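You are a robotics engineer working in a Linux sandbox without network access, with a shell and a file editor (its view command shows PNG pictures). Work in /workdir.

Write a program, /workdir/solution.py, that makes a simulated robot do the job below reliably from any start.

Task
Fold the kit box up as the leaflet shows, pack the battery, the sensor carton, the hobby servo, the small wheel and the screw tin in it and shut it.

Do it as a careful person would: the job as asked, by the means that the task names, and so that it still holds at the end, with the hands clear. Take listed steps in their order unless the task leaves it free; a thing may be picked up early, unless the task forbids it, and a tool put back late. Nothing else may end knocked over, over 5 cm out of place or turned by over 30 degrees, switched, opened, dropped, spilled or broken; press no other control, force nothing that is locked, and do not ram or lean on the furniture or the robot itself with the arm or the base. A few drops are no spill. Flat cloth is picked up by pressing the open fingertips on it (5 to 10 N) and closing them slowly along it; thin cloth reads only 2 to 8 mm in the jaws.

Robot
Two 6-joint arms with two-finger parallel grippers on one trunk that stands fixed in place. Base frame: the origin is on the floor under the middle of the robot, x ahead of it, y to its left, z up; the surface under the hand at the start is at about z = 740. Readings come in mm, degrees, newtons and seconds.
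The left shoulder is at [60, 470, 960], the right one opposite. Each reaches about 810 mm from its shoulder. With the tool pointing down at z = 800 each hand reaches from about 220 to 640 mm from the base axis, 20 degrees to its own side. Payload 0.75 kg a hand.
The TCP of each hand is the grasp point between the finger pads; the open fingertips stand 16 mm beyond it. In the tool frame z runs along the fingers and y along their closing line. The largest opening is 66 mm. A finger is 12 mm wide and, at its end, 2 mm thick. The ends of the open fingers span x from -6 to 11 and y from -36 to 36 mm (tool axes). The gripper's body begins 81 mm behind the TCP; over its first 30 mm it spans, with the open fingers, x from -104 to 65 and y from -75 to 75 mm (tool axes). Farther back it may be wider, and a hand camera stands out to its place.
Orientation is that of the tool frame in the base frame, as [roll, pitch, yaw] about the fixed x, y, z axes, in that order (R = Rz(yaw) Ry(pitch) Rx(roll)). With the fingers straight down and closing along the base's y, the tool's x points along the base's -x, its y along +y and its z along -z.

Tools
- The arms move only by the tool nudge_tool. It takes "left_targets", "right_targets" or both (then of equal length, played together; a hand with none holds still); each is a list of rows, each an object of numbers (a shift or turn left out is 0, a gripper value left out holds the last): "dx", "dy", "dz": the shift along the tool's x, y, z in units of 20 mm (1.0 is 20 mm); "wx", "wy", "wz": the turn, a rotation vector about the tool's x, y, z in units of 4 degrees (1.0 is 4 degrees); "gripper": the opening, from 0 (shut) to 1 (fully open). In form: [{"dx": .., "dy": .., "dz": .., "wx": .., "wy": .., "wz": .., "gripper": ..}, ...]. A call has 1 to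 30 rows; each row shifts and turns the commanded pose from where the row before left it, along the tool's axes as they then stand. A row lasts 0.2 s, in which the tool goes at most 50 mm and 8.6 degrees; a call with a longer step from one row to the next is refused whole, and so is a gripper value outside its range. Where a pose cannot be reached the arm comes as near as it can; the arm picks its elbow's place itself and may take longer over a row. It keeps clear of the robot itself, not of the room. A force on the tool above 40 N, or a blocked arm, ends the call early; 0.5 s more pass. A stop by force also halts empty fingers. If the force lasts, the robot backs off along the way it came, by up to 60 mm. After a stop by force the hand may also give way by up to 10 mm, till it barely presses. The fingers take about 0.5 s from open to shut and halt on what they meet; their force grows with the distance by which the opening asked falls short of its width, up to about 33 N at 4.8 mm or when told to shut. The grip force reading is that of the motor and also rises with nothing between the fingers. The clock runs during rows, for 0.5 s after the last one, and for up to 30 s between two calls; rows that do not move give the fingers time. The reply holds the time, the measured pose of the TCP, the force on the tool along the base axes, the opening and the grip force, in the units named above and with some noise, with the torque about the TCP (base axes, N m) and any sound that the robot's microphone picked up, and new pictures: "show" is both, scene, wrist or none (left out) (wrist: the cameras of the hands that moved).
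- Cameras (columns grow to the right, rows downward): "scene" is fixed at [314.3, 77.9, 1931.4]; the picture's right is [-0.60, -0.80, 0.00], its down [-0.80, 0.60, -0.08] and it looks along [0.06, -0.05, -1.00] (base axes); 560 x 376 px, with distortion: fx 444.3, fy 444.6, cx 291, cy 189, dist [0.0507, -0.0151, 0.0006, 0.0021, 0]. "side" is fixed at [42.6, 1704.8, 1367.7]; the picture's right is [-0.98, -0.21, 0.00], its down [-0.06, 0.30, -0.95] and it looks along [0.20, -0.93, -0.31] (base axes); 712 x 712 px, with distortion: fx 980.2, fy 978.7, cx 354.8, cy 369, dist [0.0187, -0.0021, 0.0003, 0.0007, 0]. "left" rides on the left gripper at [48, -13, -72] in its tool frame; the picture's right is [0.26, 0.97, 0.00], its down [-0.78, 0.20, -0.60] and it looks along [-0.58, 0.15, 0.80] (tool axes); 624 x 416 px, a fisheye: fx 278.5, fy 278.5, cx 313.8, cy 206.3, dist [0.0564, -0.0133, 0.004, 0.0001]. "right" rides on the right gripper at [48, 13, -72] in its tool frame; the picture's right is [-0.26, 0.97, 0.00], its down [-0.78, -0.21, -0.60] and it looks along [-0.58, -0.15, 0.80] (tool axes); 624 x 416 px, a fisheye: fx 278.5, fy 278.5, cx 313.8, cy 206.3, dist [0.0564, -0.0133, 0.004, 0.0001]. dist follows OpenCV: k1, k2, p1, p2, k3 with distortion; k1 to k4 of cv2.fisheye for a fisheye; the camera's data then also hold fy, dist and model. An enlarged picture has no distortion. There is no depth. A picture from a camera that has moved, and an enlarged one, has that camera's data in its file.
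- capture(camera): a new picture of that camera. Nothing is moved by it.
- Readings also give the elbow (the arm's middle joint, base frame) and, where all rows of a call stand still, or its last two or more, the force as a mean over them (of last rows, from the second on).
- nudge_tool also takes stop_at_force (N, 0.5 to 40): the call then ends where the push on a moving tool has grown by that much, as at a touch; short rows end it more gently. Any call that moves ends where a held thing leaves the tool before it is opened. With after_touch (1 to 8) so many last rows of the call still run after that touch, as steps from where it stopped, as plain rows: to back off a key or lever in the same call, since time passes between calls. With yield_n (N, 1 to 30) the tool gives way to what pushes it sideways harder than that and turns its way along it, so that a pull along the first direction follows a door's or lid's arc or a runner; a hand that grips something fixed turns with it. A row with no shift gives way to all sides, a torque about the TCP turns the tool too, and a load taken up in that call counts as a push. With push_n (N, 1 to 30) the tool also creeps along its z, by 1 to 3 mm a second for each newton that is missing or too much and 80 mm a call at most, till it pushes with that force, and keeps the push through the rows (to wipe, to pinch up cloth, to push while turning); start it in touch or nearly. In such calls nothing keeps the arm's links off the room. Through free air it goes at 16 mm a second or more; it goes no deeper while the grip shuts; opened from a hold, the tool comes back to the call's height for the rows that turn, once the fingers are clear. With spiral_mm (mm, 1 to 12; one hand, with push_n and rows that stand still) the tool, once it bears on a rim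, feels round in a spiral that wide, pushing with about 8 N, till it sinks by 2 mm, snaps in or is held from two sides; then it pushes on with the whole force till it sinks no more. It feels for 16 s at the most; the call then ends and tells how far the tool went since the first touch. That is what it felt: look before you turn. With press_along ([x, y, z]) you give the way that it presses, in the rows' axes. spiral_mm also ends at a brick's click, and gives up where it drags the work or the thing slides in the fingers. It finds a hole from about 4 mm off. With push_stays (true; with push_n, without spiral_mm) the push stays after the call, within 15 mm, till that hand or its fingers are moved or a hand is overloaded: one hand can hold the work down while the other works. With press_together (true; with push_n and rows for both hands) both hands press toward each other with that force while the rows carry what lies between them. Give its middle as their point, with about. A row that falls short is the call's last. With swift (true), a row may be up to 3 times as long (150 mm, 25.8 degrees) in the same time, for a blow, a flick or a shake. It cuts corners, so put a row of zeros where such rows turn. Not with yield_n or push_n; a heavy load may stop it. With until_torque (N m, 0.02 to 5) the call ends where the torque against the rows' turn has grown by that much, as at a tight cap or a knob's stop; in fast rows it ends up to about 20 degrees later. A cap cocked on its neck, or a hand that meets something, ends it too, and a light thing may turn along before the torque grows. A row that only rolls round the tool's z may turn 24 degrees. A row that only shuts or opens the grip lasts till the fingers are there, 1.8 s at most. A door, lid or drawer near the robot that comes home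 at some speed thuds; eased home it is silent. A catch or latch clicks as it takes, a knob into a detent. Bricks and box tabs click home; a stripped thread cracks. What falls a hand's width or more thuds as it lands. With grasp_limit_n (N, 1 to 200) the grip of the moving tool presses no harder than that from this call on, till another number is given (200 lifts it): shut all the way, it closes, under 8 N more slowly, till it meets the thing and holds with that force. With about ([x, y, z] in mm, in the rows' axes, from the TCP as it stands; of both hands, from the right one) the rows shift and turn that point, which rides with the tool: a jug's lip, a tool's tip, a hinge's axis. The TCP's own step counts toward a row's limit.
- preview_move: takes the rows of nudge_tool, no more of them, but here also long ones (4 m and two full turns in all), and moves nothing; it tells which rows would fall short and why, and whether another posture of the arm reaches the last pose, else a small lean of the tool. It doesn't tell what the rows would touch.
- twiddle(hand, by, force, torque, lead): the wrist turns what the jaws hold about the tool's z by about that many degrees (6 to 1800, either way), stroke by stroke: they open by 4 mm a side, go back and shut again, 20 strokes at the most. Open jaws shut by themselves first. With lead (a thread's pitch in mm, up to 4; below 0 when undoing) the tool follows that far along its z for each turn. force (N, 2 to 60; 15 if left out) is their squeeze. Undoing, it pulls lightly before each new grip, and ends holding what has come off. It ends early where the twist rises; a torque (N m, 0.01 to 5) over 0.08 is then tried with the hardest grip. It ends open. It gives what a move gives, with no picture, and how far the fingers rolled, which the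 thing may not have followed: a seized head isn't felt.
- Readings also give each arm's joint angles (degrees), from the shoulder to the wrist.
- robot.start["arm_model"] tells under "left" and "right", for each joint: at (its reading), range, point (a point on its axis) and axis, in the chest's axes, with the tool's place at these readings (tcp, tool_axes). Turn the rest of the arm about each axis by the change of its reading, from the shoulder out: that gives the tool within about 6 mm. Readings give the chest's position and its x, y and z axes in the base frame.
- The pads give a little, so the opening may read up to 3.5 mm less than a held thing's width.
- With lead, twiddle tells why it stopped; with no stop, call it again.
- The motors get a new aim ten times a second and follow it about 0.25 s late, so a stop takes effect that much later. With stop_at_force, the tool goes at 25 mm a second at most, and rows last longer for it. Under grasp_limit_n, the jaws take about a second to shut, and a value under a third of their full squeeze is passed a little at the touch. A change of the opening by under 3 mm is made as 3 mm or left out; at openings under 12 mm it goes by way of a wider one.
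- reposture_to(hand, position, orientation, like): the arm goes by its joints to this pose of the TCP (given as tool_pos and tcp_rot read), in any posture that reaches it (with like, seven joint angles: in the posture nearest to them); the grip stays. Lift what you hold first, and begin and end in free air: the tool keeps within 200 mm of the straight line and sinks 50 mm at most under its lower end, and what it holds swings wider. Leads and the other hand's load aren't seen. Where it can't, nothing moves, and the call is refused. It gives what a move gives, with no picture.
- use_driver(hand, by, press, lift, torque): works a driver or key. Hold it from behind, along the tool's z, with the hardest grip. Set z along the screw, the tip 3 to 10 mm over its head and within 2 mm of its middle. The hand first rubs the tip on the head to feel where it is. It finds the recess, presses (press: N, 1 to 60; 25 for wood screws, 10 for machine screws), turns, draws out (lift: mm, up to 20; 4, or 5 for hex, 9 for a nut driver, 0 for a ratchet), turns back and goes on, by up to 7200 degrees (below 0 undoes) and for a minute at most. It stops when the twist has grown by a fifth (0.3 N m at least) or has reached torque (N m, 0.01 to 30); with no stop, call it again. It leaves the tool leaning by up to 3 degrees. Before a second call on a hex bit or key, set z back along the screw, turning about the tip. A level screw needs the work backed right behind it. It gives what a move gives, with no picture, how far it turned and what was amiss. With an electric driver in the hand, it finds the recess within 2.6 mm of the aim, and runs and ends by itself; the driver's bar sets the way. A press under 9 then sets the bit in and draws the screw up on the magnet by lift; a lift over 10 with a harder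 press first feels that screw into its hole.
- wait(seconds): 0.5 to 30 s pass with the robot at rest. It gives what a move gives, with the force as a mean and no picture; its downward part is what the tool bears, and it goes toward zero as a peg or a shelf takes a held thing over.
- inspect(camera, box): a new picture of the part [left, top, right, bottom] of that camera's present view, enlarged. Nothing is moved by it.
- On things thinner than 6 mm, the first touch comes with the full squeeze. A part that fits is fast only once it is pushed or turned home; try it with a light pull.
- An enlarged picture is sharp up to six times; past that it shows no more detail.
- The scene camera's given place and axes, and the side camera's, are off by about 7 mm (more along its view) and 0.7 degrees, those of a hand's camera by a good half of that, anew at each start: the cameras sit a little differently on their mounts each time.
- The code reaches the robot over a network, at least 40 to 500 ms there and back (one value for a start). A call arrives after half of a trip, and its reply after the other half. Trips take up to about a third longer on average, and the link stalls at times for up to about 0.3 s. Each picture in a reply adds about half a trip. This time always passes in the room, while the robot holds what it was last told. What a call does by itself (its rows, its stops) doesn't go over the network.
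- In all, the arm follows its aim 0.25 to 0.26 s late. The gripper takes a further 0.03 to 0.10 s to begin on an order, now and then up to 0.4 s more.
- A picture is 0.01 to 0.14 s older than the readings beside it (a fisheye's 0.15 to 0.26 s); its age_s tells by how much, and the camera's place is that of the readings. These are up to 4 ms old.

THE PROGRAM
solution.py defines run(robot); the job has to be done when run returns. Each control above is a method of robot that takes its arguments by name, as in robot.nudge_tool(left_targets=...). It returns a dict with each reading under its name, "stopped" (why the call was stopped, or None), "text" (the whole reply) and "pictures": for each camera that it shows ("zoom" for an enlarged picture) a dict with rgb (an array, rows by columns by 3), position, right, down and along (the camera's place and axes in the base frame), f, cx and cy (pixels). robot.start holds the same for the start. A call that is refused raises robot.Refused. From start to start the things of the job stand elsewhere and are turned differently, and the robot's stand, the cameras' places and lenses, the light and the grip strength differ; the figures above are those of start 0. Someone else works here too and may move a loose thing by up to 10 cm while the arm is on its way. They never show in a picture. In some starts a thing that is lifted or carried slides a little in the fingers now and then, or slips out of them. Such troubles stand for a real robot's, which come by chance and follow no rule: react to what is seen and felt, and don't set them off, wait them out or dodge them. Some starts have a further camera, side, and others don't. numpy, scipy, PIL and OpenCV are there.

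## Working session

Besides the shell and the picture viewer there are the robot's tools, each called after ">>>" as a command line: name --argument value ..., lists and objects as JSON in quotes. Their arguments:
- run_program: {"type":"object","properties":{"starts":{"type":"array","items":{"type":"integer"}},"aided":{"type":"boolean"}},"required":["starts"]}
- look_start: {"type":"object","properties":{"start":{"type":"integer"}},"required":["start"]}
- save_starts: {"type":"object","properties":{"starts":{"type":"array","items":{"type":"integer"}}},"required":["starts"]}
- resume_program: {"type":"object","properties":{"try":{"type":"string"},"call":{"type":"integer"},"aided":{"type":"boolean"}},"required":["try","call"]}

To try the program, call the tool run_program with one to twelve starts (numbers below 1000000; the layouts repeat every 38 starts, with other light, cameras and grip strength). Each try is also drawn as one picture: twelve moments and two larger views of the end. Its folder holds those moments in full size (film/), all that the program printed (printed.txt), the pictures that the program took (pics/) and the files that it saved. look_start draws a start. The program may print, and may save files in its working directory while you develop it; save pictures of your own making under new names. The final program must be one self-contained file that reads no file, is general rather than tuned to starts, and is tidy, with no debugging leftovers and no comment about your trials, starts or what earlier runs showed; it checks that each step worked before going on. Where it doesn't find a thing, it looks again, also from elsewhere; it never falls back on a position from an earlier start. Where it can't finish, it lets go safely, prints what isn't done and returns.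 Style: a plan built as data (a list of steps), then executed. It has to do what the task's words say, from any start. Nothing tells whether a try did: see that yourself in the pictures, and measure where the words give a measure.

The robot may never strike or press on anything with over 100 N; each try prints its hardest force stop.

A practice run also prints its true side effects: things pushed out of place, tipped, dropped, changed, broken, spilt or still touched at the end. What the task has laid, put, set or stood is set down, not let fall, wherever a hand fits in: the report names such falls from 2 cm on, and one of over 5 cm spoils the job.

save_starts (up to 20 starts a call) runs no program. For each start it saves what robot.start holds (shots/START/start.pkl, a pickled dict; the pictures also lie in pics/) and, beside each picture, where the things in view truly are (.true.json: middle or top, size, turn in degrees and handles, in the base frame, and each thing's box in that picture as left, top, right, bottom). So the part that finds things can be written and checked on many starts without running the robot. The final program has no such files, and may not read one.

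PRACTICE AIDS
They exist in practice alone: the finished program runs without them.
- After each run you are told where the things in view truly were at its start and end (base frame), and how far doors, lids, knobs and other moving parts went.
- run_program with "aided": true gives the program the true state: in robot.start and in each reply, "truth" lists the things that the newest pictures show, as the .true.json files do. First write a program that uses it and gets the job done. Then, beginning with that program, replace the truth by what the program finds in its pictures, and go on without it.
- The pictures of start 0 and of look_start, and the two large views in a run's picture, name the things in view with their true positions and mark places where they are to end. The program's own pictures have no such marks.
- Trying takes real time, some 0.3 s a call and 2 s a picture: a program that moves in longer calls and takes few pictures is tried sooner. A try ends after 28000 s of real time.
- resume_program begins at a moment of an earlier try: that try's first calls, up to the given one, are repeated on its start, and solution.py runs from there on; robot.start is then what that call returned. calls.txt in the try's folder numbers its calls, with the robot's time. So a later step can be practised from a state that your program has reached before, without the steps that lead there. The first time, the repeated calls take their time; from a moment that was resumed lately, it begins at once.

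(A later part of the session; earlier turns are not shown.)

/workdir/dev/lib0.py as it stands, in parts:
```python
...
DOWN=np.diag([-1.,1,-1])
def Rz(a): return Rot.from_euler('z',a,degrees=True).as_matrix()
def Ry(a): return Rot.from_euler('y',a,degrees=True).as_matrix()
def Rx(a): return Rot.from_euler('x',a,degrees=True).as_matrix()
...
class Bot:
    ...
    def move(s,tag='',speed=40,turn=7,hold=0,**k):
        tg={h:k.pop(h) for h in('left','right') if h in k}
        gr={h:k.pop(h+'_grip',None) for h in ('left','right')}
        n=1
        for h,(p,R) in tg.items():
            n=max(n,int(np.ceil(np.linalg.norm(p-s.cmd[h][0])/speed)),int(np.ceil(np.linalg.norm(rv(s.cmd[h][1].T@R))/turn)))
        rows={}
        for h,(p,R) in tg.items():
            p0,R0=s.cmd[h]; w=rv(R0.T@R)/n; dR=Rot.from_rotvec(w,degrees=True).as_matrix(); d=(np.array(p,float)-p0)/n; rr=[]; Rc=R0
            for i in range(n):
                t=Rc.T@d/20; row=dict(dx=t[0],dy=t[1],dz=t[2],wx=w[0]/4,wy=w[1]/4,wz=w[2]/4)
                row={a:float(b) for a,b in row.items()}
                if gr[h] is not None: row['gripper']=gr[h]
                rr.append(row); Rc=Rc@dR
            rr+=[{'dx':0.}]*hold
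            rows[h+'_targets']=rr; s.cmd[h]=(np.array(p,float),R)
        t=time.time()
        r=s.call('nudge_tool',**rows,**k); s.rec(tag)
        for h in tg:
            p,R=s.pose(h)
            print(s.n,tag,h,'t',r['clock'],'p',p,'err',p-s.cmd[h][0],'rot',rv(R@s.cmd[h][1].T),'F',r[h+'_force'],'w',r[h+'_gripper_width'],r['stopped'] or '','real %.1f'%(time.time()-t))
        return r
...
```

```bash
cd /workdir; d=$(ls -d runs/*|tail -1); cat $d/printed.txt; ls $d/pics | grep png | tr '\n' ' '
```

```text
/workdir/runs/004_start1 True 2
1 still left t 0.8 p [ 311.8  165.7 1044.9] err [-0.4 -0.2  0. ] rot [ 0.   0.1 -0. ] F [0.4, -0.5, 0.0] w 66.0  real 0.4
2 still left t 1.6 p [ 311.8  165.7 1044.9] err [-0.4 -0.2  0. ] rot [ 0.   0.1 -0. ] F [0.4, -0.5, -1.2] w 66.0  real 0.3
3 still left t 2.4 p [ 311.8  165.7 1044.9] err [-0.4 -0.2  0. ] rot [ 0.   0.1 -0. ] F [-0.8, -1.1, -0.2] w 66.0  real 0.3
4 d[0, 0, 20] left t 3.1 p [ 310.7  166.7 1061.4] err [-1.5  0.8 -3.5] rot [ 0.2  0.3 -0. ] F [-0.5, 1.9, -1.6] w 66.0  real 0.4
5 d[0, 0, -20] left t 3.9 p [ 312.   166.1 1027.7] err [-0.2  0.2  2.8] rot [-0.2 -0.1  0.1] F [0.4, -1.4, 0.4] w 66.0  real 0.4
6 d[0, 0, 0] left t 4.7 p [ 311.4  166.6 1041.7] err [-0.8  0.7 -3.2] rot [ 0.2  0.2 -0. ] F [-0.4, 1.3, -1.2] w 66.0  real 0.5
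7 d[20, 0, 0] left t 5.4 p [ 330.4  167.8 1045.9] err [-1.8  1.9  1. ] rot [-0.2 -0.1  0.1] F [-2.0, 2.7, -1.4] w 66.0  real 0.5
8 d[-20, 0, 0] left t 6.3 p [ 294.1  164.2 1041.3] err [ 1.9 -1.7 -3.6] rot [ 0.5  0.2 -0.2] F [2.6, -2.4, 0.3] w 66.0  real 0.7
9 d[0, 0, 0] left t 7.1 p [ 311.3  167.6 1044.5] err [-0.9  1.7 -0.4] rot [-0.1 -0.2  0.1] F [-2.0, 2.4, -0.9] w 66.0  real 0.4
10 d[0, 20, 0] left t 7.8 p [ 314.1  183.7 1041.9] err [ 1.9 -2.2 -3. ] rot [0.4 0.3 0.1] F [2.7, -2.8, 0.7] w 66.0  real 0.6
11 d[0, -20, 0] left t 8.6 p [ 311.5  147.2 1046.3] err [-0.7  1.3  1.4] rot [-0.1 -0.2 -0.2] F [-2.2, 2.2, -0.6] w 66.0  real 0.4
12 d[0, 0, 0] left t 9.4 p [ 314.4  162.5 1041.3] err [ 2.2 -3.4 -3.6] rot [0.5 0.3 0.1] F [1.1, -2.7, 0.6] w 66.0  real 0.4
13 d[0, 0, 1] left t 10.2 p [ 313.6  163.5 1041.4] err [ 1.4 -2.4 -4.5] rot [0.5 0.4 0.1] F [1.5, -1.5, -0.8] w 66.0  real 0.3
14 d[0, 0, 2] left t 10.9 p [ 313.4  163.8 1041.6] err [ 1.2 -2.1 -5.3] rot [0.6 0.4 0.1] F [0.2, -1.6, -0.6] w 66.0  real 0.4
15 d[0, 0, 4] left t 11.7 p [ 312.7  164.6 1041.9] err [ 0.5 -1.3 -7. ] rot [0.8 0.6 0.1] F [0.0, -0.8, -1.7] w 66.0  real 0.8
16 d[0, 0, 6] left t 12.5 p [ 312.4  165.1 1043.1] err [ 0.2 -0.8 -7.8] rot [0.9 0.6 0.1] F [0.5, -0.2, -1.3] w 66.0  real 0.6
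17 d[0, 0, 8] left t 13.3 p [ 312.4  164.7 1045.4] err [ 0.2 -1.2 -7.5] rot [0.8 0.6 0.1] F [0.5, 0.0, -1.5] w 66.0  real 0.5
18 d[0, 0, 10] left t 14.1 p [ 312.1  165.  1046.9] err [-0.1 -0.9 -8. ] rot [0.9 0.7 0.1] F [0.4, 0.8, -1.9] w 66.0  real 0.4
clock: 16.6
left_tool_pos: [312.1, 164.8, 1048.0]
left_tcp_rot: [178.5, -1.2, 179.9]
left_force: [0.2, 0.1, -1.3]
left_mean force: [0.31, -0.49, -1.41]
left_ft_torque: [-0.04, -0.07, 0.03]
left_gripper_width: 66.0
left_gripper_force: 0.1
left_joint angles: [50.4, 8.4, 0.0, 81.8, 0.0, 91.8, 50.2]
left_elbow: [125.2, 391.0, 1247.8]
right_tool_pos: [285.2, -44.6, 1047.3]
right_tcp_rot: [-179.2, -0.4, -179.8]
right_force: [-0.5, 0.6, 0.1]
right_mean force: [-0.23, -0.47, -0.19]
right_ft_torque: [0.01, -0.01, 0.03]
right_gripper_width: 66.0
right_gripper_force: 0.0
right_joint angles: [62.1, 26.7, 0.0, 54.4, 0.0, 99.8, 61.8]
right_elbow: [148.0, -304.0, 1200.8]
chest position: [0.0, 0.1, 960.0]
chest axes: [[1.0, 0.0, 0.0], [0.0, 1.0, 0.0], [0.0, 0.0, 1.0]]
20 away left t 19.4 p [301.8 478.  999.3] err [ 1.8 -2.  -0.7] rot [-0.5  0.4  0.1] F [2.9, 0.8, 0.3] w 66.0  real 3.4
20 away right t 19.4 p [ 301.2 -477.   998.7] err [ 1.2  3.  -1.3] rot [ 0.9  0.4 -0.2] F [2.7, -0.2, 0.8] w 66.0  real 3.4
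clock: 19.4
left_tool_pos: [301.8, 478.0, 999.3]
left_tcp_rot: [-179.5, -0.4, -179.9]
left_force: [2.9, 0.8, 0.3]
left_ft_torque: [-0.04, 0.05, -0.02]
left_gripper_width: 66.0
left_gripper_force: 0.0
left_joint angles: [-2.3, -20.6, 0.0, 122.7, 0.5, 78.4, -2.4]
left_elbow: [9.9, 468.0, 1261.9]
right_tool_pos: [301.2, -477.0, 998.7]
right_tcp_rot: [179.1, -0.4, 179.8]
right_force: [2.7, -0.2, 0.8]
right_ft_torque: [-0.02, 0.12, 0.01]
right_gripper_width: 66.0
right_gripper_force: 0.0
right_joint angles: [-2.4, -20.7, 0.0, 122.9, 0.9, 78.3, -2.5]
right_elbow: [10.1, -468.1, 1261.9]
left joints allow a turn about the tool's z of: [170.0, -170.0]
right joints allow a turn about the tool's z of: [170.0, -170.0]
chest position: [0.0, 0.1, 960.0]
chest axes: [[1.0, 0.0, 0.0], [0.0, 1.0, 0.0], [0.0, 0.0, 1.0]]
35 side right t 22.8 p [ 346.6 -397.6  900.5] err [-3.4  2.4  0.5] rot [ 0.7  0.4 -0. ] F [-2.6, 0.4, -0.4] w 66.0  real 1.4
38 side right t 24.9 p [ 346.6 -396.9  900.8] err [-3.4  3.1  0.8] rot [ 1.   0.4 -0. ] F [-1.4, 0.3, -0.1] w 0.0  real 1.4
41 side right t 28.9 p [ 348.1 -397.3  899.9] err [-1.9  2.7 -0.1] rot [ 0.9  0.2 -0.4] F [-1.1, 0.1, -0.9] w 66.0  real 2.7
44 side right t 30.9 p [ 348.4 -397.   900. ] err [-1.6  3.   0. ] rot [0.9 0.1 0. ] F [-0.5, 0.0, -0.4] w 0.0  real 1.4
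000_left.png 000_right.png 000_scene.png 000_side.png 023_left.png 023_right.png 023_scene.png 024_zoom.png 025_zoom.png 026_zoom.png 027_zoom.png 028_zoom.png 029_zoom.png 030_zoom.png 031_zoom.png 032_zoom.png 033_zoom.png 034_zoom.png 035_zoom.png 036_zoom.png 037_zoom.png 038_right.png 039_zoom.png 040_zoom.png 041_right.png 043_zoom.png 044_zoom.png 045_right.png 046_zoom.png 047_zoom.png 048_right.png 050_zoom.png 051_zoom.png 
```

```bash
cd /workdir; cat > dev/mont.py <<'EOF'
import sys,glob,os
from PIL import Image, ImageDraw
def mont(files,out,cols=3,w=560,labels=None):
    ims=[f if not isinstance(f,str) else Image.open(f).convert('RGB') for f in files]
    ims=[i.resize((w,int(i.height*w/i.width)),Image.LANCZOS) for i in ims]
    h=max(i.height for i in ims); rows=(len(ims)+cols-1)//cols
    W=Image.new('RGB',(w*cols,h*rows))
    d=ImageDraw.Draw(W)
    for j,i in enumerate(ims):
        W.paste(i,(w*(j%cols),h*(j//cols)))
        t=labels[j] if labels else (os.path.basename(files[j]) if isinstance(files[j],str) else str(j))
        d.text((w*(j%cols)+3,h*(j//cols)+2),t,fill=(255,255,0))
    W.save(out)
if __name__=='__main__':
    cols=int(sys.argv[1]); w=int(sys.argv[2]); mont(sys.argv[3:],'/workdir/tmp/a.png',cols,w)
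EOF
d=runs/004_start1/pics; python3 dev/mont.py 4 420 $d/039_zoom.png $d/040_zoom.png $d/043_zoom.png $d/044_zoom.png $d/046_zoom.png $d/047_zoom.png $d/050_zoom.png $d/051_zoom.png; cp tmp/a.png tmp/b.png;  python3 dev/mont.py 2 624 $d/023_left.png $d/038_right.png $d/041_right.png $d/048_right.png
```

```text
(no output)
```

View /workdir/tmp/b.png

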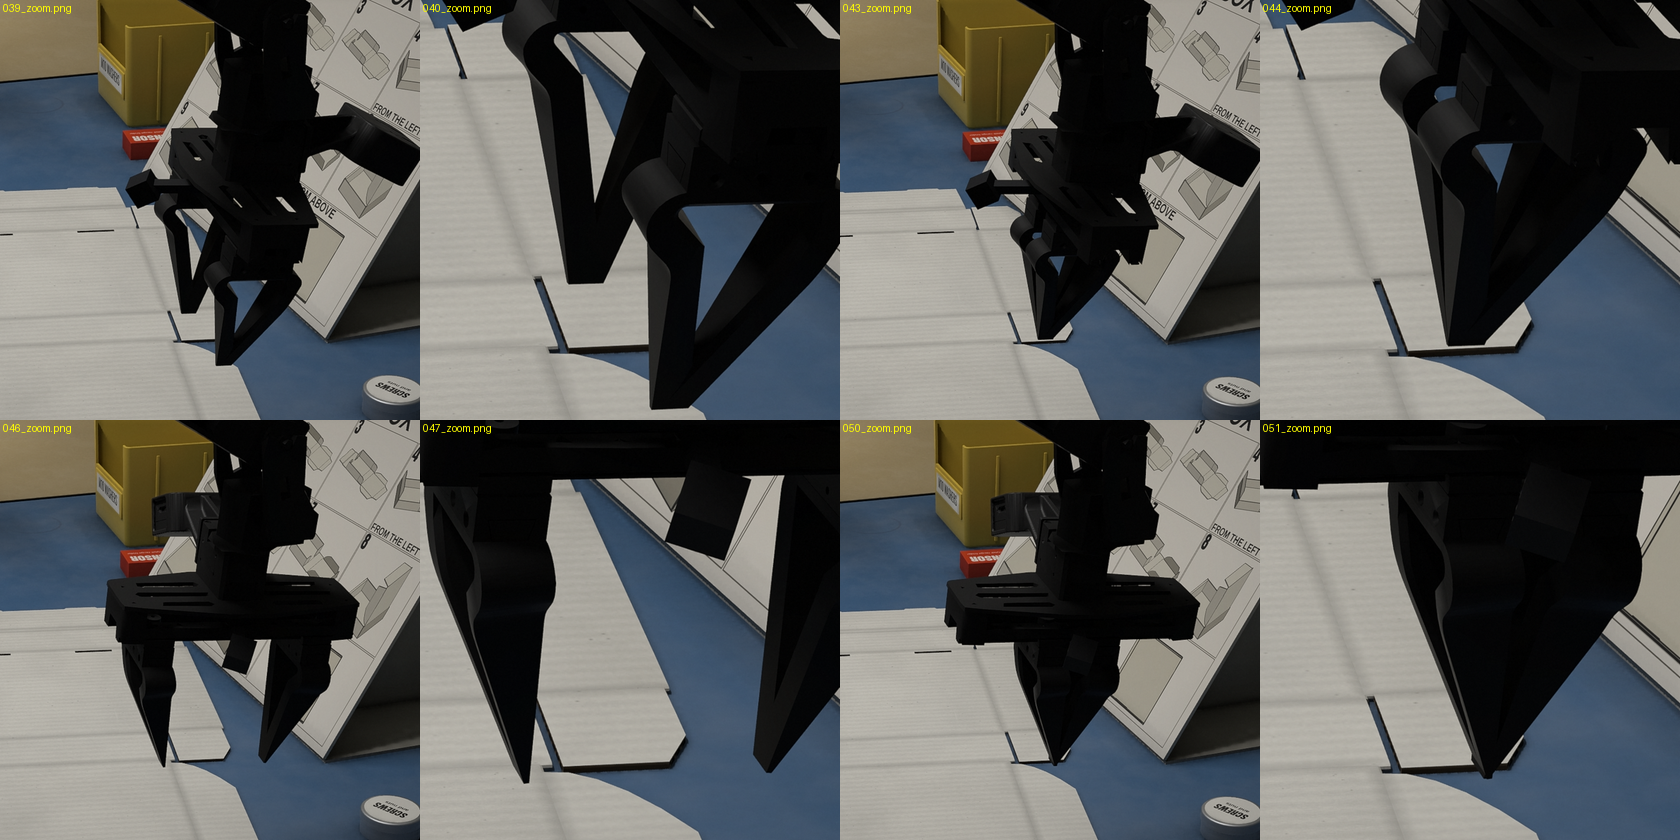

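View /workdir/tmp/a.png

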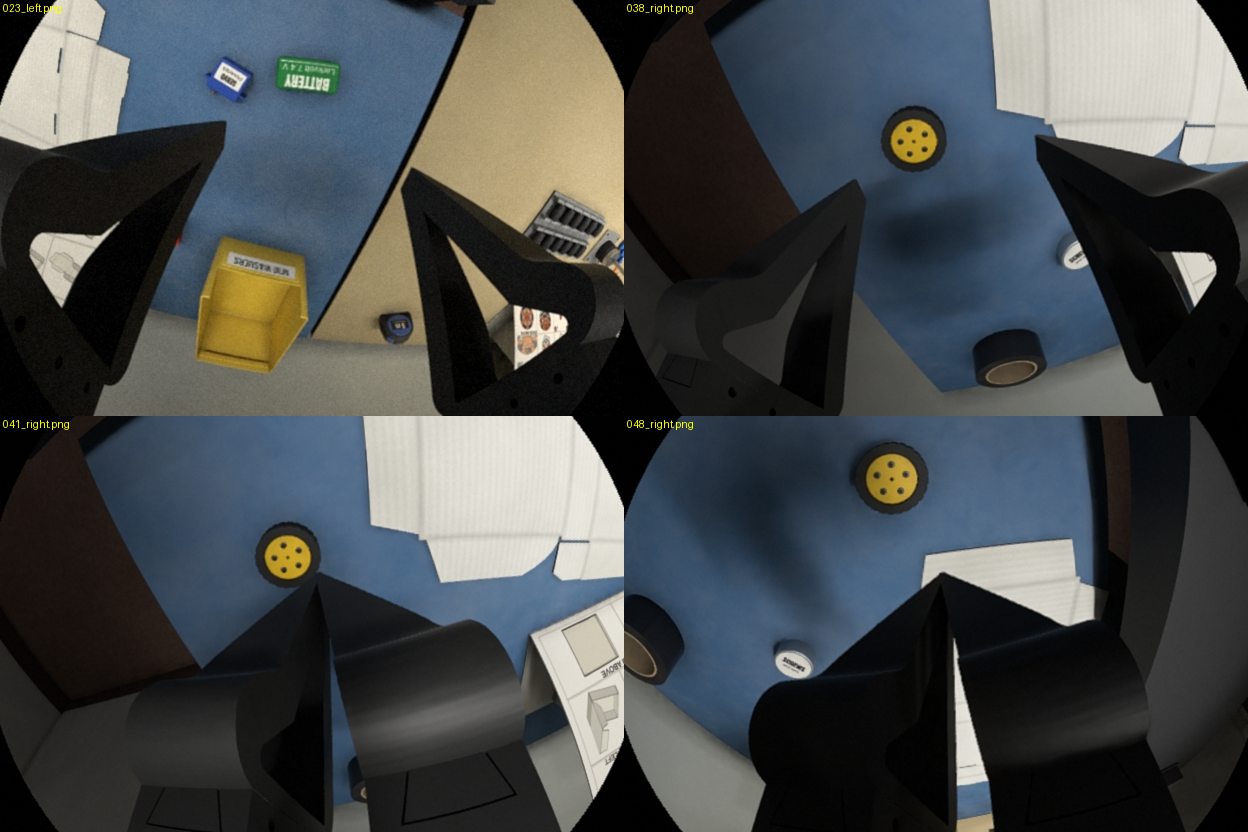

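```bash
cd /workdir; cat > dev/util.py <<'EOF'
import json,numpy as np,cv2,glob,pickle,os
from PIL import Image
np.set_printoptions(precision=1,suppress=True,linewidth=200)
def load(f):
    f=f.replace('.png','')
    p=json.load(open(f+'.json'))
    p={k:(np.array(v,float) if isinstance(v,list) else v) for k,v in p.items()}
    p['rgb']=np.array(Image.open(f+'.png').convert('RGB')); return p
def truth(i):
    T={}
    for f in glob.glob(f'/workdir/shots/{i}/pics/*.true.json'):
        for t in json.load(open(f))['things']: T[t['name']]=t
    return T
def last(): return sorted(glob.glob('/workdir/runs/*'),key=lambda s:int(os.path.basename(s).split('_')[0]))[-1]
EOF
cat > tmp/rect.py <<'EOF'
import sys; sys.path.insert(0,'dev')
from util import *
a=np.radians(168);R=np.array([[np.cos(a),-np.sin(a),0],[np.sin(a),np.cos(a),0],[0,0,1]]);c=np.array([373,34,743.])
S=4
X,Y=np.meshgrid(np.arange(-170,170,1/S),np.arange(-240,410,1/S),indexing='ij')
P=np.stack([X,Y,0*X],-1)@R.T+c
acc=np.zeros(X.shape+(3,));W=np.zeros(X.shape)
for k in range(24,38):
    p=load(f'runs/004_start1/pics/{k:03d}_zoom'); d=P-p['position']
    z=d@p['along'];u=p['cx']+p['f']*(d@p['right'])/z;v=p['cy']+p['f']*(d@p['down'])/z
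    im=cv2.remap(p['rgb'],u.astype('f4'),v.astype('f4'),cv2.INTER_CUBIC)
    w=np.clip(np.minimum(np.minimum(u,559-u),np.minimum(v,374-v)),0,20)*p['f']**4
    acc+=im*w[...,None];W+=w
im=(acc/np.maximum(W,1e-9)[...,None]).astype('u1')
Image.fromarray(im).save('tmp/rect.png')
m=((im[...,0].astype(int)>120)&(im[...,0].astype(int)-im[...,2]>-15)).astype('u1')
cs,h=cv2.findContours(m,cv2.RETR_CCOMP,cv2.CHAIN_APPROX_NONE)
cs=sorted(cs,key=lambda c:-len(c))
for cc in cs[:5]:
    q=cv2.approxPolyDP(cc,2.5,True)[:,0]
    print(len(cc),[(float(-170+y/S),float(-240+x/S)) for x,y in q])
Image.fromarray(im).resize((1950,1020),Image.LANCZOS).save('tmp/a.png')
EOF
python3 tmp/rect.py
```

```text
8795 [(-97.75, -221.25), (-80.25, -221.25), (-78.0, -224.25), (-47.5, -224.25), (-45.25, -221.25), (19.75, -220.75), (22.75, -224.0), (52.5, -223.75), (55.25, -220.75), (72.0, -220.75), (73.5, -206.25), (75.25, -164.25), (79.5, -163.75), (79.5, -116.25), (77.75, -110.75), (78.5, -108.0), (81.5, -108.0), (81.75, -166.75), (118.5, -166.5), (128.75, -146.25), (128.5, -108.0), (130.25, -107.25), (130.0, 75.0), (129.75, 78.75), (128.25, 79.25), (127.75, 80.75), (128.0, 117.75), (117.75, 138.0), (81.0, 138.0), (81.0, 79.5), (78.5, 79.0), (77.25, 82.25), (77.25, 134.75), (76.5, 135.5), (74.0, 135.25), (73.25, 137.75), (73.75, 141.25), (81.75, 143.0), (89.5, 148.0), (99.75, 159.0), (109.0, 173.5), (117.25, 190.25), (117.0, 201.25), (116.5, 198.5), (115.25, 200.5), (114.5, 207.0), (112.0, 215.25), (102.0, 265.75), (100.5, 269.5), (100.5, 273.0), (99.0, 275.75), (97.0, 284.5), (97.25, 287.0), (94.25, 300.0), (95.25, 301.0), (73.5, 309.75), (73.0, 316.0), (71.0, 317.25), (67.5, 317.25), (55.75, 361.0), (-83.75, 361.25), (-95.75, 317.25), (-100.0, 317.25), (-101.0, 316.25), (-101.0, 310.5), (-144.75, 292.75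), (-144.75, 190.25), (-135.5, 172.0), (-126.0, 157.75), (-117.75, 148.75), (-111.0, 144.25), (-101.0, 141.25), (-100.5, 135.75), (-104.25, 135.25), (-104.25, 81.75), (-105.5, 78.75), (-107.75, 79.25), (-108.25, 138.0), (-145.0, 138.0), (-155.0, 118.5), (-154.75, 79.5), (-156.75, 78.25), (-156.5, -108.25), (-154.5, -108.5), (-154.5, -138.75), (-150.5, -155.5), (-144.25, -167.5), (-107.5, -167.25), (-107.5, -108.5), (-104.5, -108.25), (-103.75, -111.25), (-105.25, -116.5), (-105.0, -164.5), (-101.0, -164.75)]
331 [(-81.5, -106.5), (-81.0, -101.75), (-44.5, -102.0), (-44.75, -106.75)]
329 [(18.75, -106.25), (18.75, -102.0), (19.5, -101.5), (55.75, -102.0), (55.25, -106.5)]
8 [(116.75, 201.75), (116.75, 202.75)]
1 [(116.75, 203.25)]
```

View /workdir/tmp/a.png

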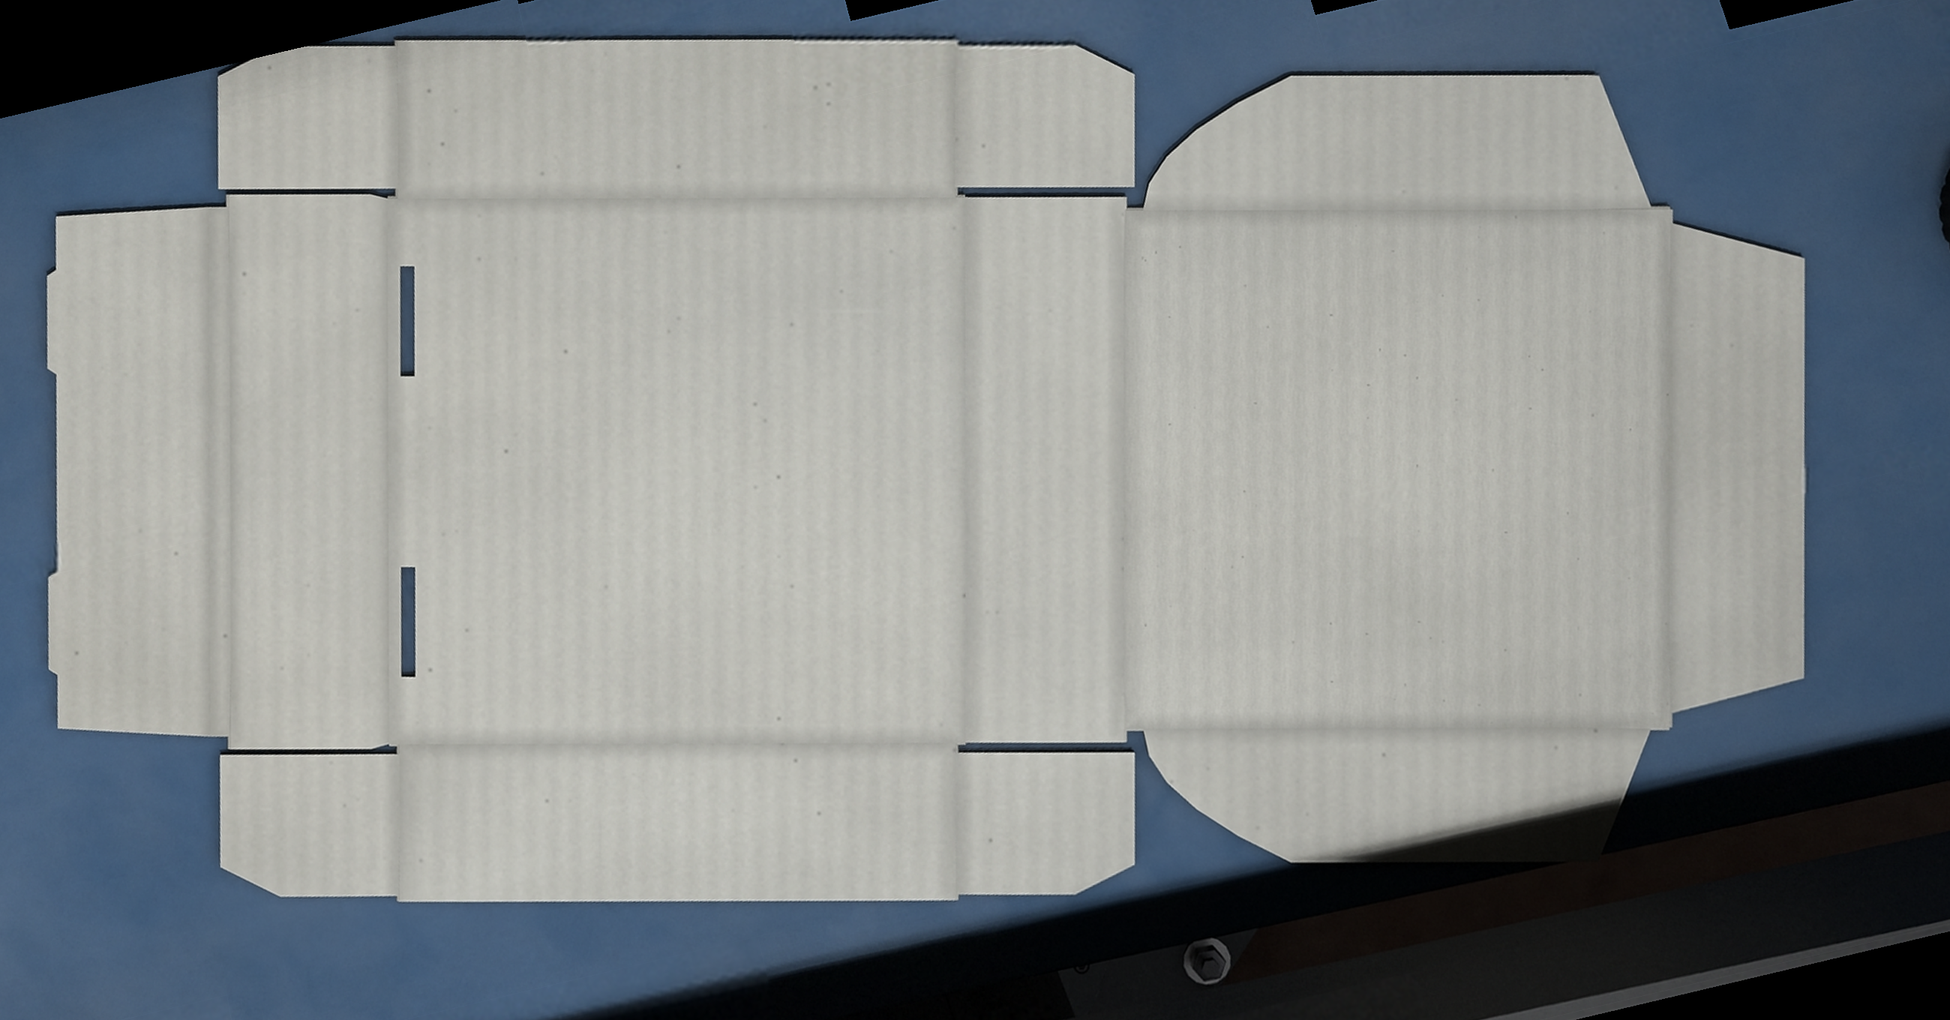

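```bash
cd /workdir
sed -i 's/^            print(s.n,tag/            say(s.n,tag/' dev/lib0.py; cat >> dev/lib0.py <<'EOF'
_out=open('out.txt','w')
def say(*a): print(*a,file=_out,flush=True)
def box_truth(T):
    t={x['name']:x for x in T}; b=t['kit box']; return np.array(b['centre'][:2]+[740.]),b['yaw']
EOF
cat > dev/e2.py <<'EOF'
def run(robot):
    b=Bot(robot); rng=np.random.default_rng(1)
    c,yaw=box_truth(robot.start['truth'])
    home={'left':(np.array([300,420,1000.]),DOWN),'right':(np.array([300,-420,1000.]),DOWN)}
    b.move('home',**home,show='both')
    for h in ('left','right'):
        sg=1 if h=='left' else -1
        for g in (1,.6,.3,0): b.move('g',**{h:home[h],h+'_grip':g},hold=3,show='wrist')
        for i,a in enumerate([0,0,-30,-60,-90,-90,-120,-90,-60,-30,0,0,30,60,90,90,60,0]):
            p=np.array([rng.uniform(300,460),rng.uniform(-60,200) if h=='left' else rng.uniform(-280,100),rng.uniform(790,880)])
            R=Rx(-sg*rng.uniform(-5,35))@Ry(rng.uniform(-25,10))@Rz(sg*a)@DOWN
            b.move('cal',**{h:(p,R),h+'_grip':1.},hold=3,show='wrist')
        b.move('home',**{h:home[h]})
EOF
cat dev/lib0.py dev/e2.py > solution.py
```

```text
(no output)
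```

>>> run_program --starts '[0,8]' --aided true

```text
start 0: the program ran to its end; ended at 106 s after 47 calls; force stops 0; side effects: none; picture: runs/005_start0/film.png
truly, at the start (base frame, mm): kit box middle [410.0, 48.0, 741.0], turned 179.0 degrees; battery middle [540.0, 304.0, 749.0], turned 128.0 degrees; kit box inside top [410.0, 46.0, 743.0], turned 179.0 degrees; sensor carton middle [483.0, 406.0, 750.0], turned -41.0 degrees; hobby servo middle [301.0, 436.0, 750.0], turned 20.0 degrees; small wheel middle [341.0, -412.0, 750.0], turned 125.0 degrees; screw tin middle [435.0, -381.0, 750.0], turned 57.0 degrees; kit box right back ear middle [289.0, -72.0, 741.0], turned to 0.0 degrees (shut 90.0, open 0.0); kit box back wall middle [407.0, -76.0, 741.0], turned to -0.0 degrees (shut 90.0, open 0.0); kit box right lid wing middle [296.0, -194.0, 741.0], turned to 0.0 degrees (shut 90.0, open 0.0); kit box lid middle [404.0, -194.0, 741.0], turned to 0.0 degrees (shut 90.0, open 0.0); kit box right side middle [292.0, 51.0, 741.0], turned to 0.0 degrees (shut 90.0, open 0.0); kit box wall top middle [414.0, 201.0, 741.0], turned to -0.0 degrees (shut 90.0, open 0.0); kit box front wall middle [413.0, 171.0, 741.0], turned to -0.0 degrees (shut 90.0, open 0.0); kit box inner wall middle [415.0, 230.0, 741.0], turned to -0.0 degrees (shut 90.0, open 0.0); kit box right front ear middle [295.0, 173.0, 741.0], turned to -0.0 degrees (shut 90.0, open 0.0)
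truly, at the end (base frame, mm): kit box middle [410.0, 48.0, 741.0], turned 179.0 degrees; battery middle [540.0, 304.0, 749.0], turned 128.0 degrees; kit box inside top [410.0, 46.0, 743.0], turned 179.0 degrees; sensor carton middle [483.0, 406.0, 750.0], turned -41.0 degrees; hobby servo middle [301.0, 436.0, 750.0], turned 20.0 degrees; small wheel middle [341.0, -412.0, 750.0], turned 125.0 degrees; screw tin middle [435.0, -381.0, 750.0], turned 57.0 degrees; kit box lid flap middle [401.0, -307.0, 741.0], turned to 0.0 degrees (shut 90.0, open 0.0); kit box inner wall middle [415.0, 230.0, 741.0], turned to -0.0 degrees (shut 90.0, open 0.0); kit box right lid wing middle [296.0, -194.0, 741.0], turned to 0.0 degrees (shut 90.0, open 0.0); kit box wall top middle [414.0, 201.0, 741.0], turned to -0.0 degrees (shut 90.0, open 0.0); kit box right front ear middle [295.0, 173.0, 741.0], turned to -0.0 degrees (shut 90.0, open 0.0); kit box lid middle [404.0, -194.0, 741.0], turned to 0.0 degrees (shut 90.0, open 0.0); kit box front wall middle [413.0, 171.0, 741.0], turned to -0.0 degrees (shut 90.0, open 0.0); kit box left lid wing middle [512.0, -200.0, 741.0], turned to 0.0 degrees (shut 90.0, open 0.0); kit box left front ear middle [531.0, 167.0, 741.0], turned to -0.0 degrees (shut 90.0, open 0.0)
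truly, parts that move: kit box right back ear turns from 90 (shut) to 0 (open) degrees: 0 at the start, 0 to 0 on the way, 0 at the end; kit box back wall turns from 90 (shut) to 0 (open) degrees: -0 at the start, -0 to -0 on the way, -0 at the end; kit box right lid wing turns from 90 (shut) to 0 (open) degrees: 0 at the start, 0 to 0 on the way, 0 at the end; kit box lid turns from 90 (shut) to 0 (open) degrees: 0 at the start, 0 to 0 on the way, 0 at the end; kit box right side turns from 90 (shut) to 0 (open) degrees: 0 at the start, 0 to 0 on the way, 0 at the end; kit box wall top turns from 90 (shut) to 0 (open) degrees: -0 at the start, -0 to -0 on the way, -0 at the end; kit box front wall turns from 90 (shut) to 0 (open) degrees: -0 at the start, -0 to -0 on the way, -0 at the end; kit box inner wall turns from 90 (shut) to 0 (open) degrees: -0 at the start, -0 to -0 on the way, -0 at the end

start 8: the program ran to its end; ended at 112 s after 47 calls; force stops 0; side effects: none; picture: runs/005_start8/film.png
truly, at the start (base frame, mm): kit box middle [391.0, 44.0, 741.0], turned 177.0 degrees; battery middle [597.0, 263.0, 749.0], turned 139.0 degrees; kit box inside top [391.0, 43.0, 743.0], turned 177.0 degrees; sensor carton middle [495.0, 368.0, 750.0], turned -112.0 degrees; hobby servo middle [348.0, 368.0, 750.0], turned 155.0 degrees; small wheel middle [443.0, -421.0, 750.0], turned -113.0 degrees; screw tin middle [580.0, -333.0, 750.0], turned -153.0 degrees; kit box back wall middle [384.0, -79.0, 741.0], turned to -0.0 degrees (shut 90.0, open 0.0); kit box right back ear middle [267.0, -72.0, 741.0], turned to 0.0 degrees (shut 90.0, open 0.0); kit box lid middle [378.0, -197.0, 741.0], turned to 0.0 degrees (shut 90.0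, open 0.0); kit box right lid wing middle [270.0, -195.0, 741.0], turned to 0.0 degrees (shut 90.0, open 0.0); kit box right side middle [273.0, 50.0, 741.0], turned to 0.0 degrees (shut 90.0, open 0.0); kit box left back ear middle [502.0, -84.0, 741.0], turned to 0.0 degrees (shut 90.0, open 0.0); kit box right front ear middle [279.0, 173.0, 741.0], turned to -0.0 degrees (shut 90.0, open 0.0); kit box front wall middle [397.0, 167.0, 741.0], turned to -0.0 degrees (shut 90.0, open 0.0); kit box wall top middle [399.0, 197.0, 741.0], turned to -0.0 degrees (shut 90.0, open 0.0)
truly, at the end (base frame, mm): kit box middle [391.0, 44.0, 741.0], turned 177.0 degrees; battery middle [597.0, 263.0, 749.0], turned 139.0 degrees; kit box inside top [391.0, 43.0, 743.0], turned 177.0 degrees; sensor carton middle [495.0, 368.0, 750.0], turned -112.0 degrees; hobby servo middle [348.0, 368.0, 750.0], turned 155.0 degrees; small wheel middle [443.0, -421.0, 750.0], turned -113.0 degrees; screw tin middle [580.0, -333.0, 750.0], turned -153.0 degrees; kit box lid flap middle [372.0, -310.0, 741.0], turned to 0.0 degrees (shut 90.0, open 0.0); kit box inner wall middle [400.0, 227.0, 741.0], turned to -0.0 degrees (shut 90.0, open 0.0); kit box right lid wing middle [270.0, -195.0, 741.0], turned to 0.0 degrees (shut 90.0, open 0.0); kit box lid middle [378.0, -197.0, 741.0], turned to 0.0 degrees (shut 90.0, open 0.0); kit box wall top middle [399.0, 197.0, 741.0], turned to -0.0 degrees (shut 90.0, open 0.0); kit box right front ear middle [279.0, 173.0, 741.0], turned to -0.0 degrees (shut 90.0, open 0.0); kit box front wall middle [397.0, 167.0, 741.0], turned to -0.0 degrees (shut 90.0, open 0.0); kit box left lid wing middle [486.0, -206.0, 741.0], turned to 0.0 degrees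 (shut 90.0, open 0.0); kit box left front ear middle [515.0, 160.0, 741.0], turned to -0.0 degrees (shut 90.0, open 0.0)
truly, parts that move: kit box back wall turns from 90 (shut) to 0 (open) degrees: -0 at the start, -0 to -0 on the way, -0 at the end; kit box right back ear turns from 90 (shut) to 0 (open) degrees: 0 at the start, 0 to 0 on the way, 0 at the end; kit box lid turns from 90 (shut) to 0 (open) degrees: 0 at the start, 0 to 0 on the way, 0 at the end; kit box right lid wing turns from 90 (shut) to 0 (open) degrees: 0 at the start, 0 to 0 on the way, 0 at the end; kit box right side turns from 90 (shut) to 0 (open) degrees: 0 at the start, 0 to 0 on the way, 0 at the end; kit box left back ear turns from 90 (shut) to 0 (open) degrees: 0 at the start, 0 to 0 on the way, 0 at the end; kit box right front ear turns from 90 (shut) to 0 (open) degrees: -0 at the start, -0 to -0 on the way, -0 at the end; kit box front wall turns from 90 (shut) to 0 (open) degrees: -0 at the start, -0 to -0 on the way, -0 at the end
```

```bash
cd /workdir; ls runs; d=$(ls -d runs/*start0|tail -1); cut -c1-150 $d/out.txt | awk 'NR%3==0'; python3 dev/mont.py 5 380 $(ls $d/pics/*left.png | tail -18 | head -10) $(ls $d/pics/*right.png | tail -18 | head -10)
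```

```text
003_start6
004_start1
005_start0
005_start8
2 g left t 4.0 p [300.4 418.2 999.7] err [ 0.4 -1.8 -0.3] rot [-0.3  0.3 -0.3] F [2.1, -1.1, 1.1] w 65.9  real 1.8
5 g left t 8.9 p [300.  418.2 999.2] err [ 0.  -1.8 -0.8] rot [-0.6  0.2 -0.3] F [2.3, -1.1, 0.5] w 0.0  real 1.5
8 cal left t 15.2 p [421.8  91.  816.4] err [ 1.2 11.1 -3.3] rot [-6.8  3.9 -1.6] F [-2.8, 1.3, 1.7] w 65.9  real 2.0
11 cal left t 22.8 p [419.7  92.7 812. ] err [ 3.7 12.  -2.9] rot [-7.   3.6 -1.8] F [-2.9, 3.0, 1.4] w 65.9  real 1.9
14 cal left t 30.1 p [410.1 176.6 822.2] err [  7.5  14.9 -21.2] rot [-6.7  4.4 -1.9] F [1.9, -1.3, -0.9] w 65.9  real 2.3
17 cal left t 36.9 p [324.4 180.7 858.8] err [11.4 18.3 -8.7] rot [-6.9  4.1 -1.8] F [2.2, -1.8, -1.7] w 65.9  real 1.7
20 cal left t 44.0 p [332.4  85.5 867.9] err [ 8.3 20.1 -2.6] rot [-6.5  4.  -1.8] F [2.3, -1.6, -2.1] w 65.9  real 2.4
23 cal left t 51.4 p [315.3 167.7 795.5] err [ 5.3 13.1 -9.3] rot [-6.2  4.1 -1.7] F [3.0, -1.4, -1.9] w 65.9  real 3.1
26 g right t 56.9 p [ 300.2 -419.   997.8] err [ 0.2  1.  -2.2] rot [0.9 0.  0.2] F [0.4, 0.0, -0.6] w 40.0  real 1.8
29 cal right t 62.8 p [ 409.2 -212.6  827.7] err [-1.4 -0.5  2. ] rot [0.5 0.2 0. ] F [-0.9, -0.9, 1.4] w 65.6  real 2.1
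32 cal right t 69.7 p [357.6 -70.5 814.6] err [2.9 2.9 6.9] rot [ 0.7 -0.4 -0. ] F [1.1, -0.3, 0.6] w 65.6  real 2.0
35 cal right t 76.4 p [394.6  37.8 857.4] err [ 0.8 -1.3  2. ] rot [ 0.3 -0.3 -0.2] F [-2.8, -4.7, 0.0] w 65.6  real 2.5
38 cal right t 84.0 p [419.6 -53.7 875.2] err [-1.9 -0.6  2.6] rot [ 0.2 -0.2  0.3] F [-2.0, -1.6, 0.6] w 65.6  real 1.8
41 cal right t 90.9 p [ 451.8 -125.8  819.6] err [-2.6  1.6  3. ] rot [0.1 0.  0.4] F [-1.1, -1.8, 0.5] w 65.6  real 1.7
44 cal right t 98.8 p [ 350.  -127.5  867.3] err [ 0.6  2.2 -7.4] rot [-0.1  0.4 -0.1] F [2.2, 2.6, -1.6] w 65.6  real 2.4
47 home right t 106.2 p [ 297.2 -416.9  994.7] err [-2.8  3.1 -5.3] rot [ 1.2  0.6 -0. ] F [-0.1, 0.4, -0.4] w 65.6  real 0.9
```

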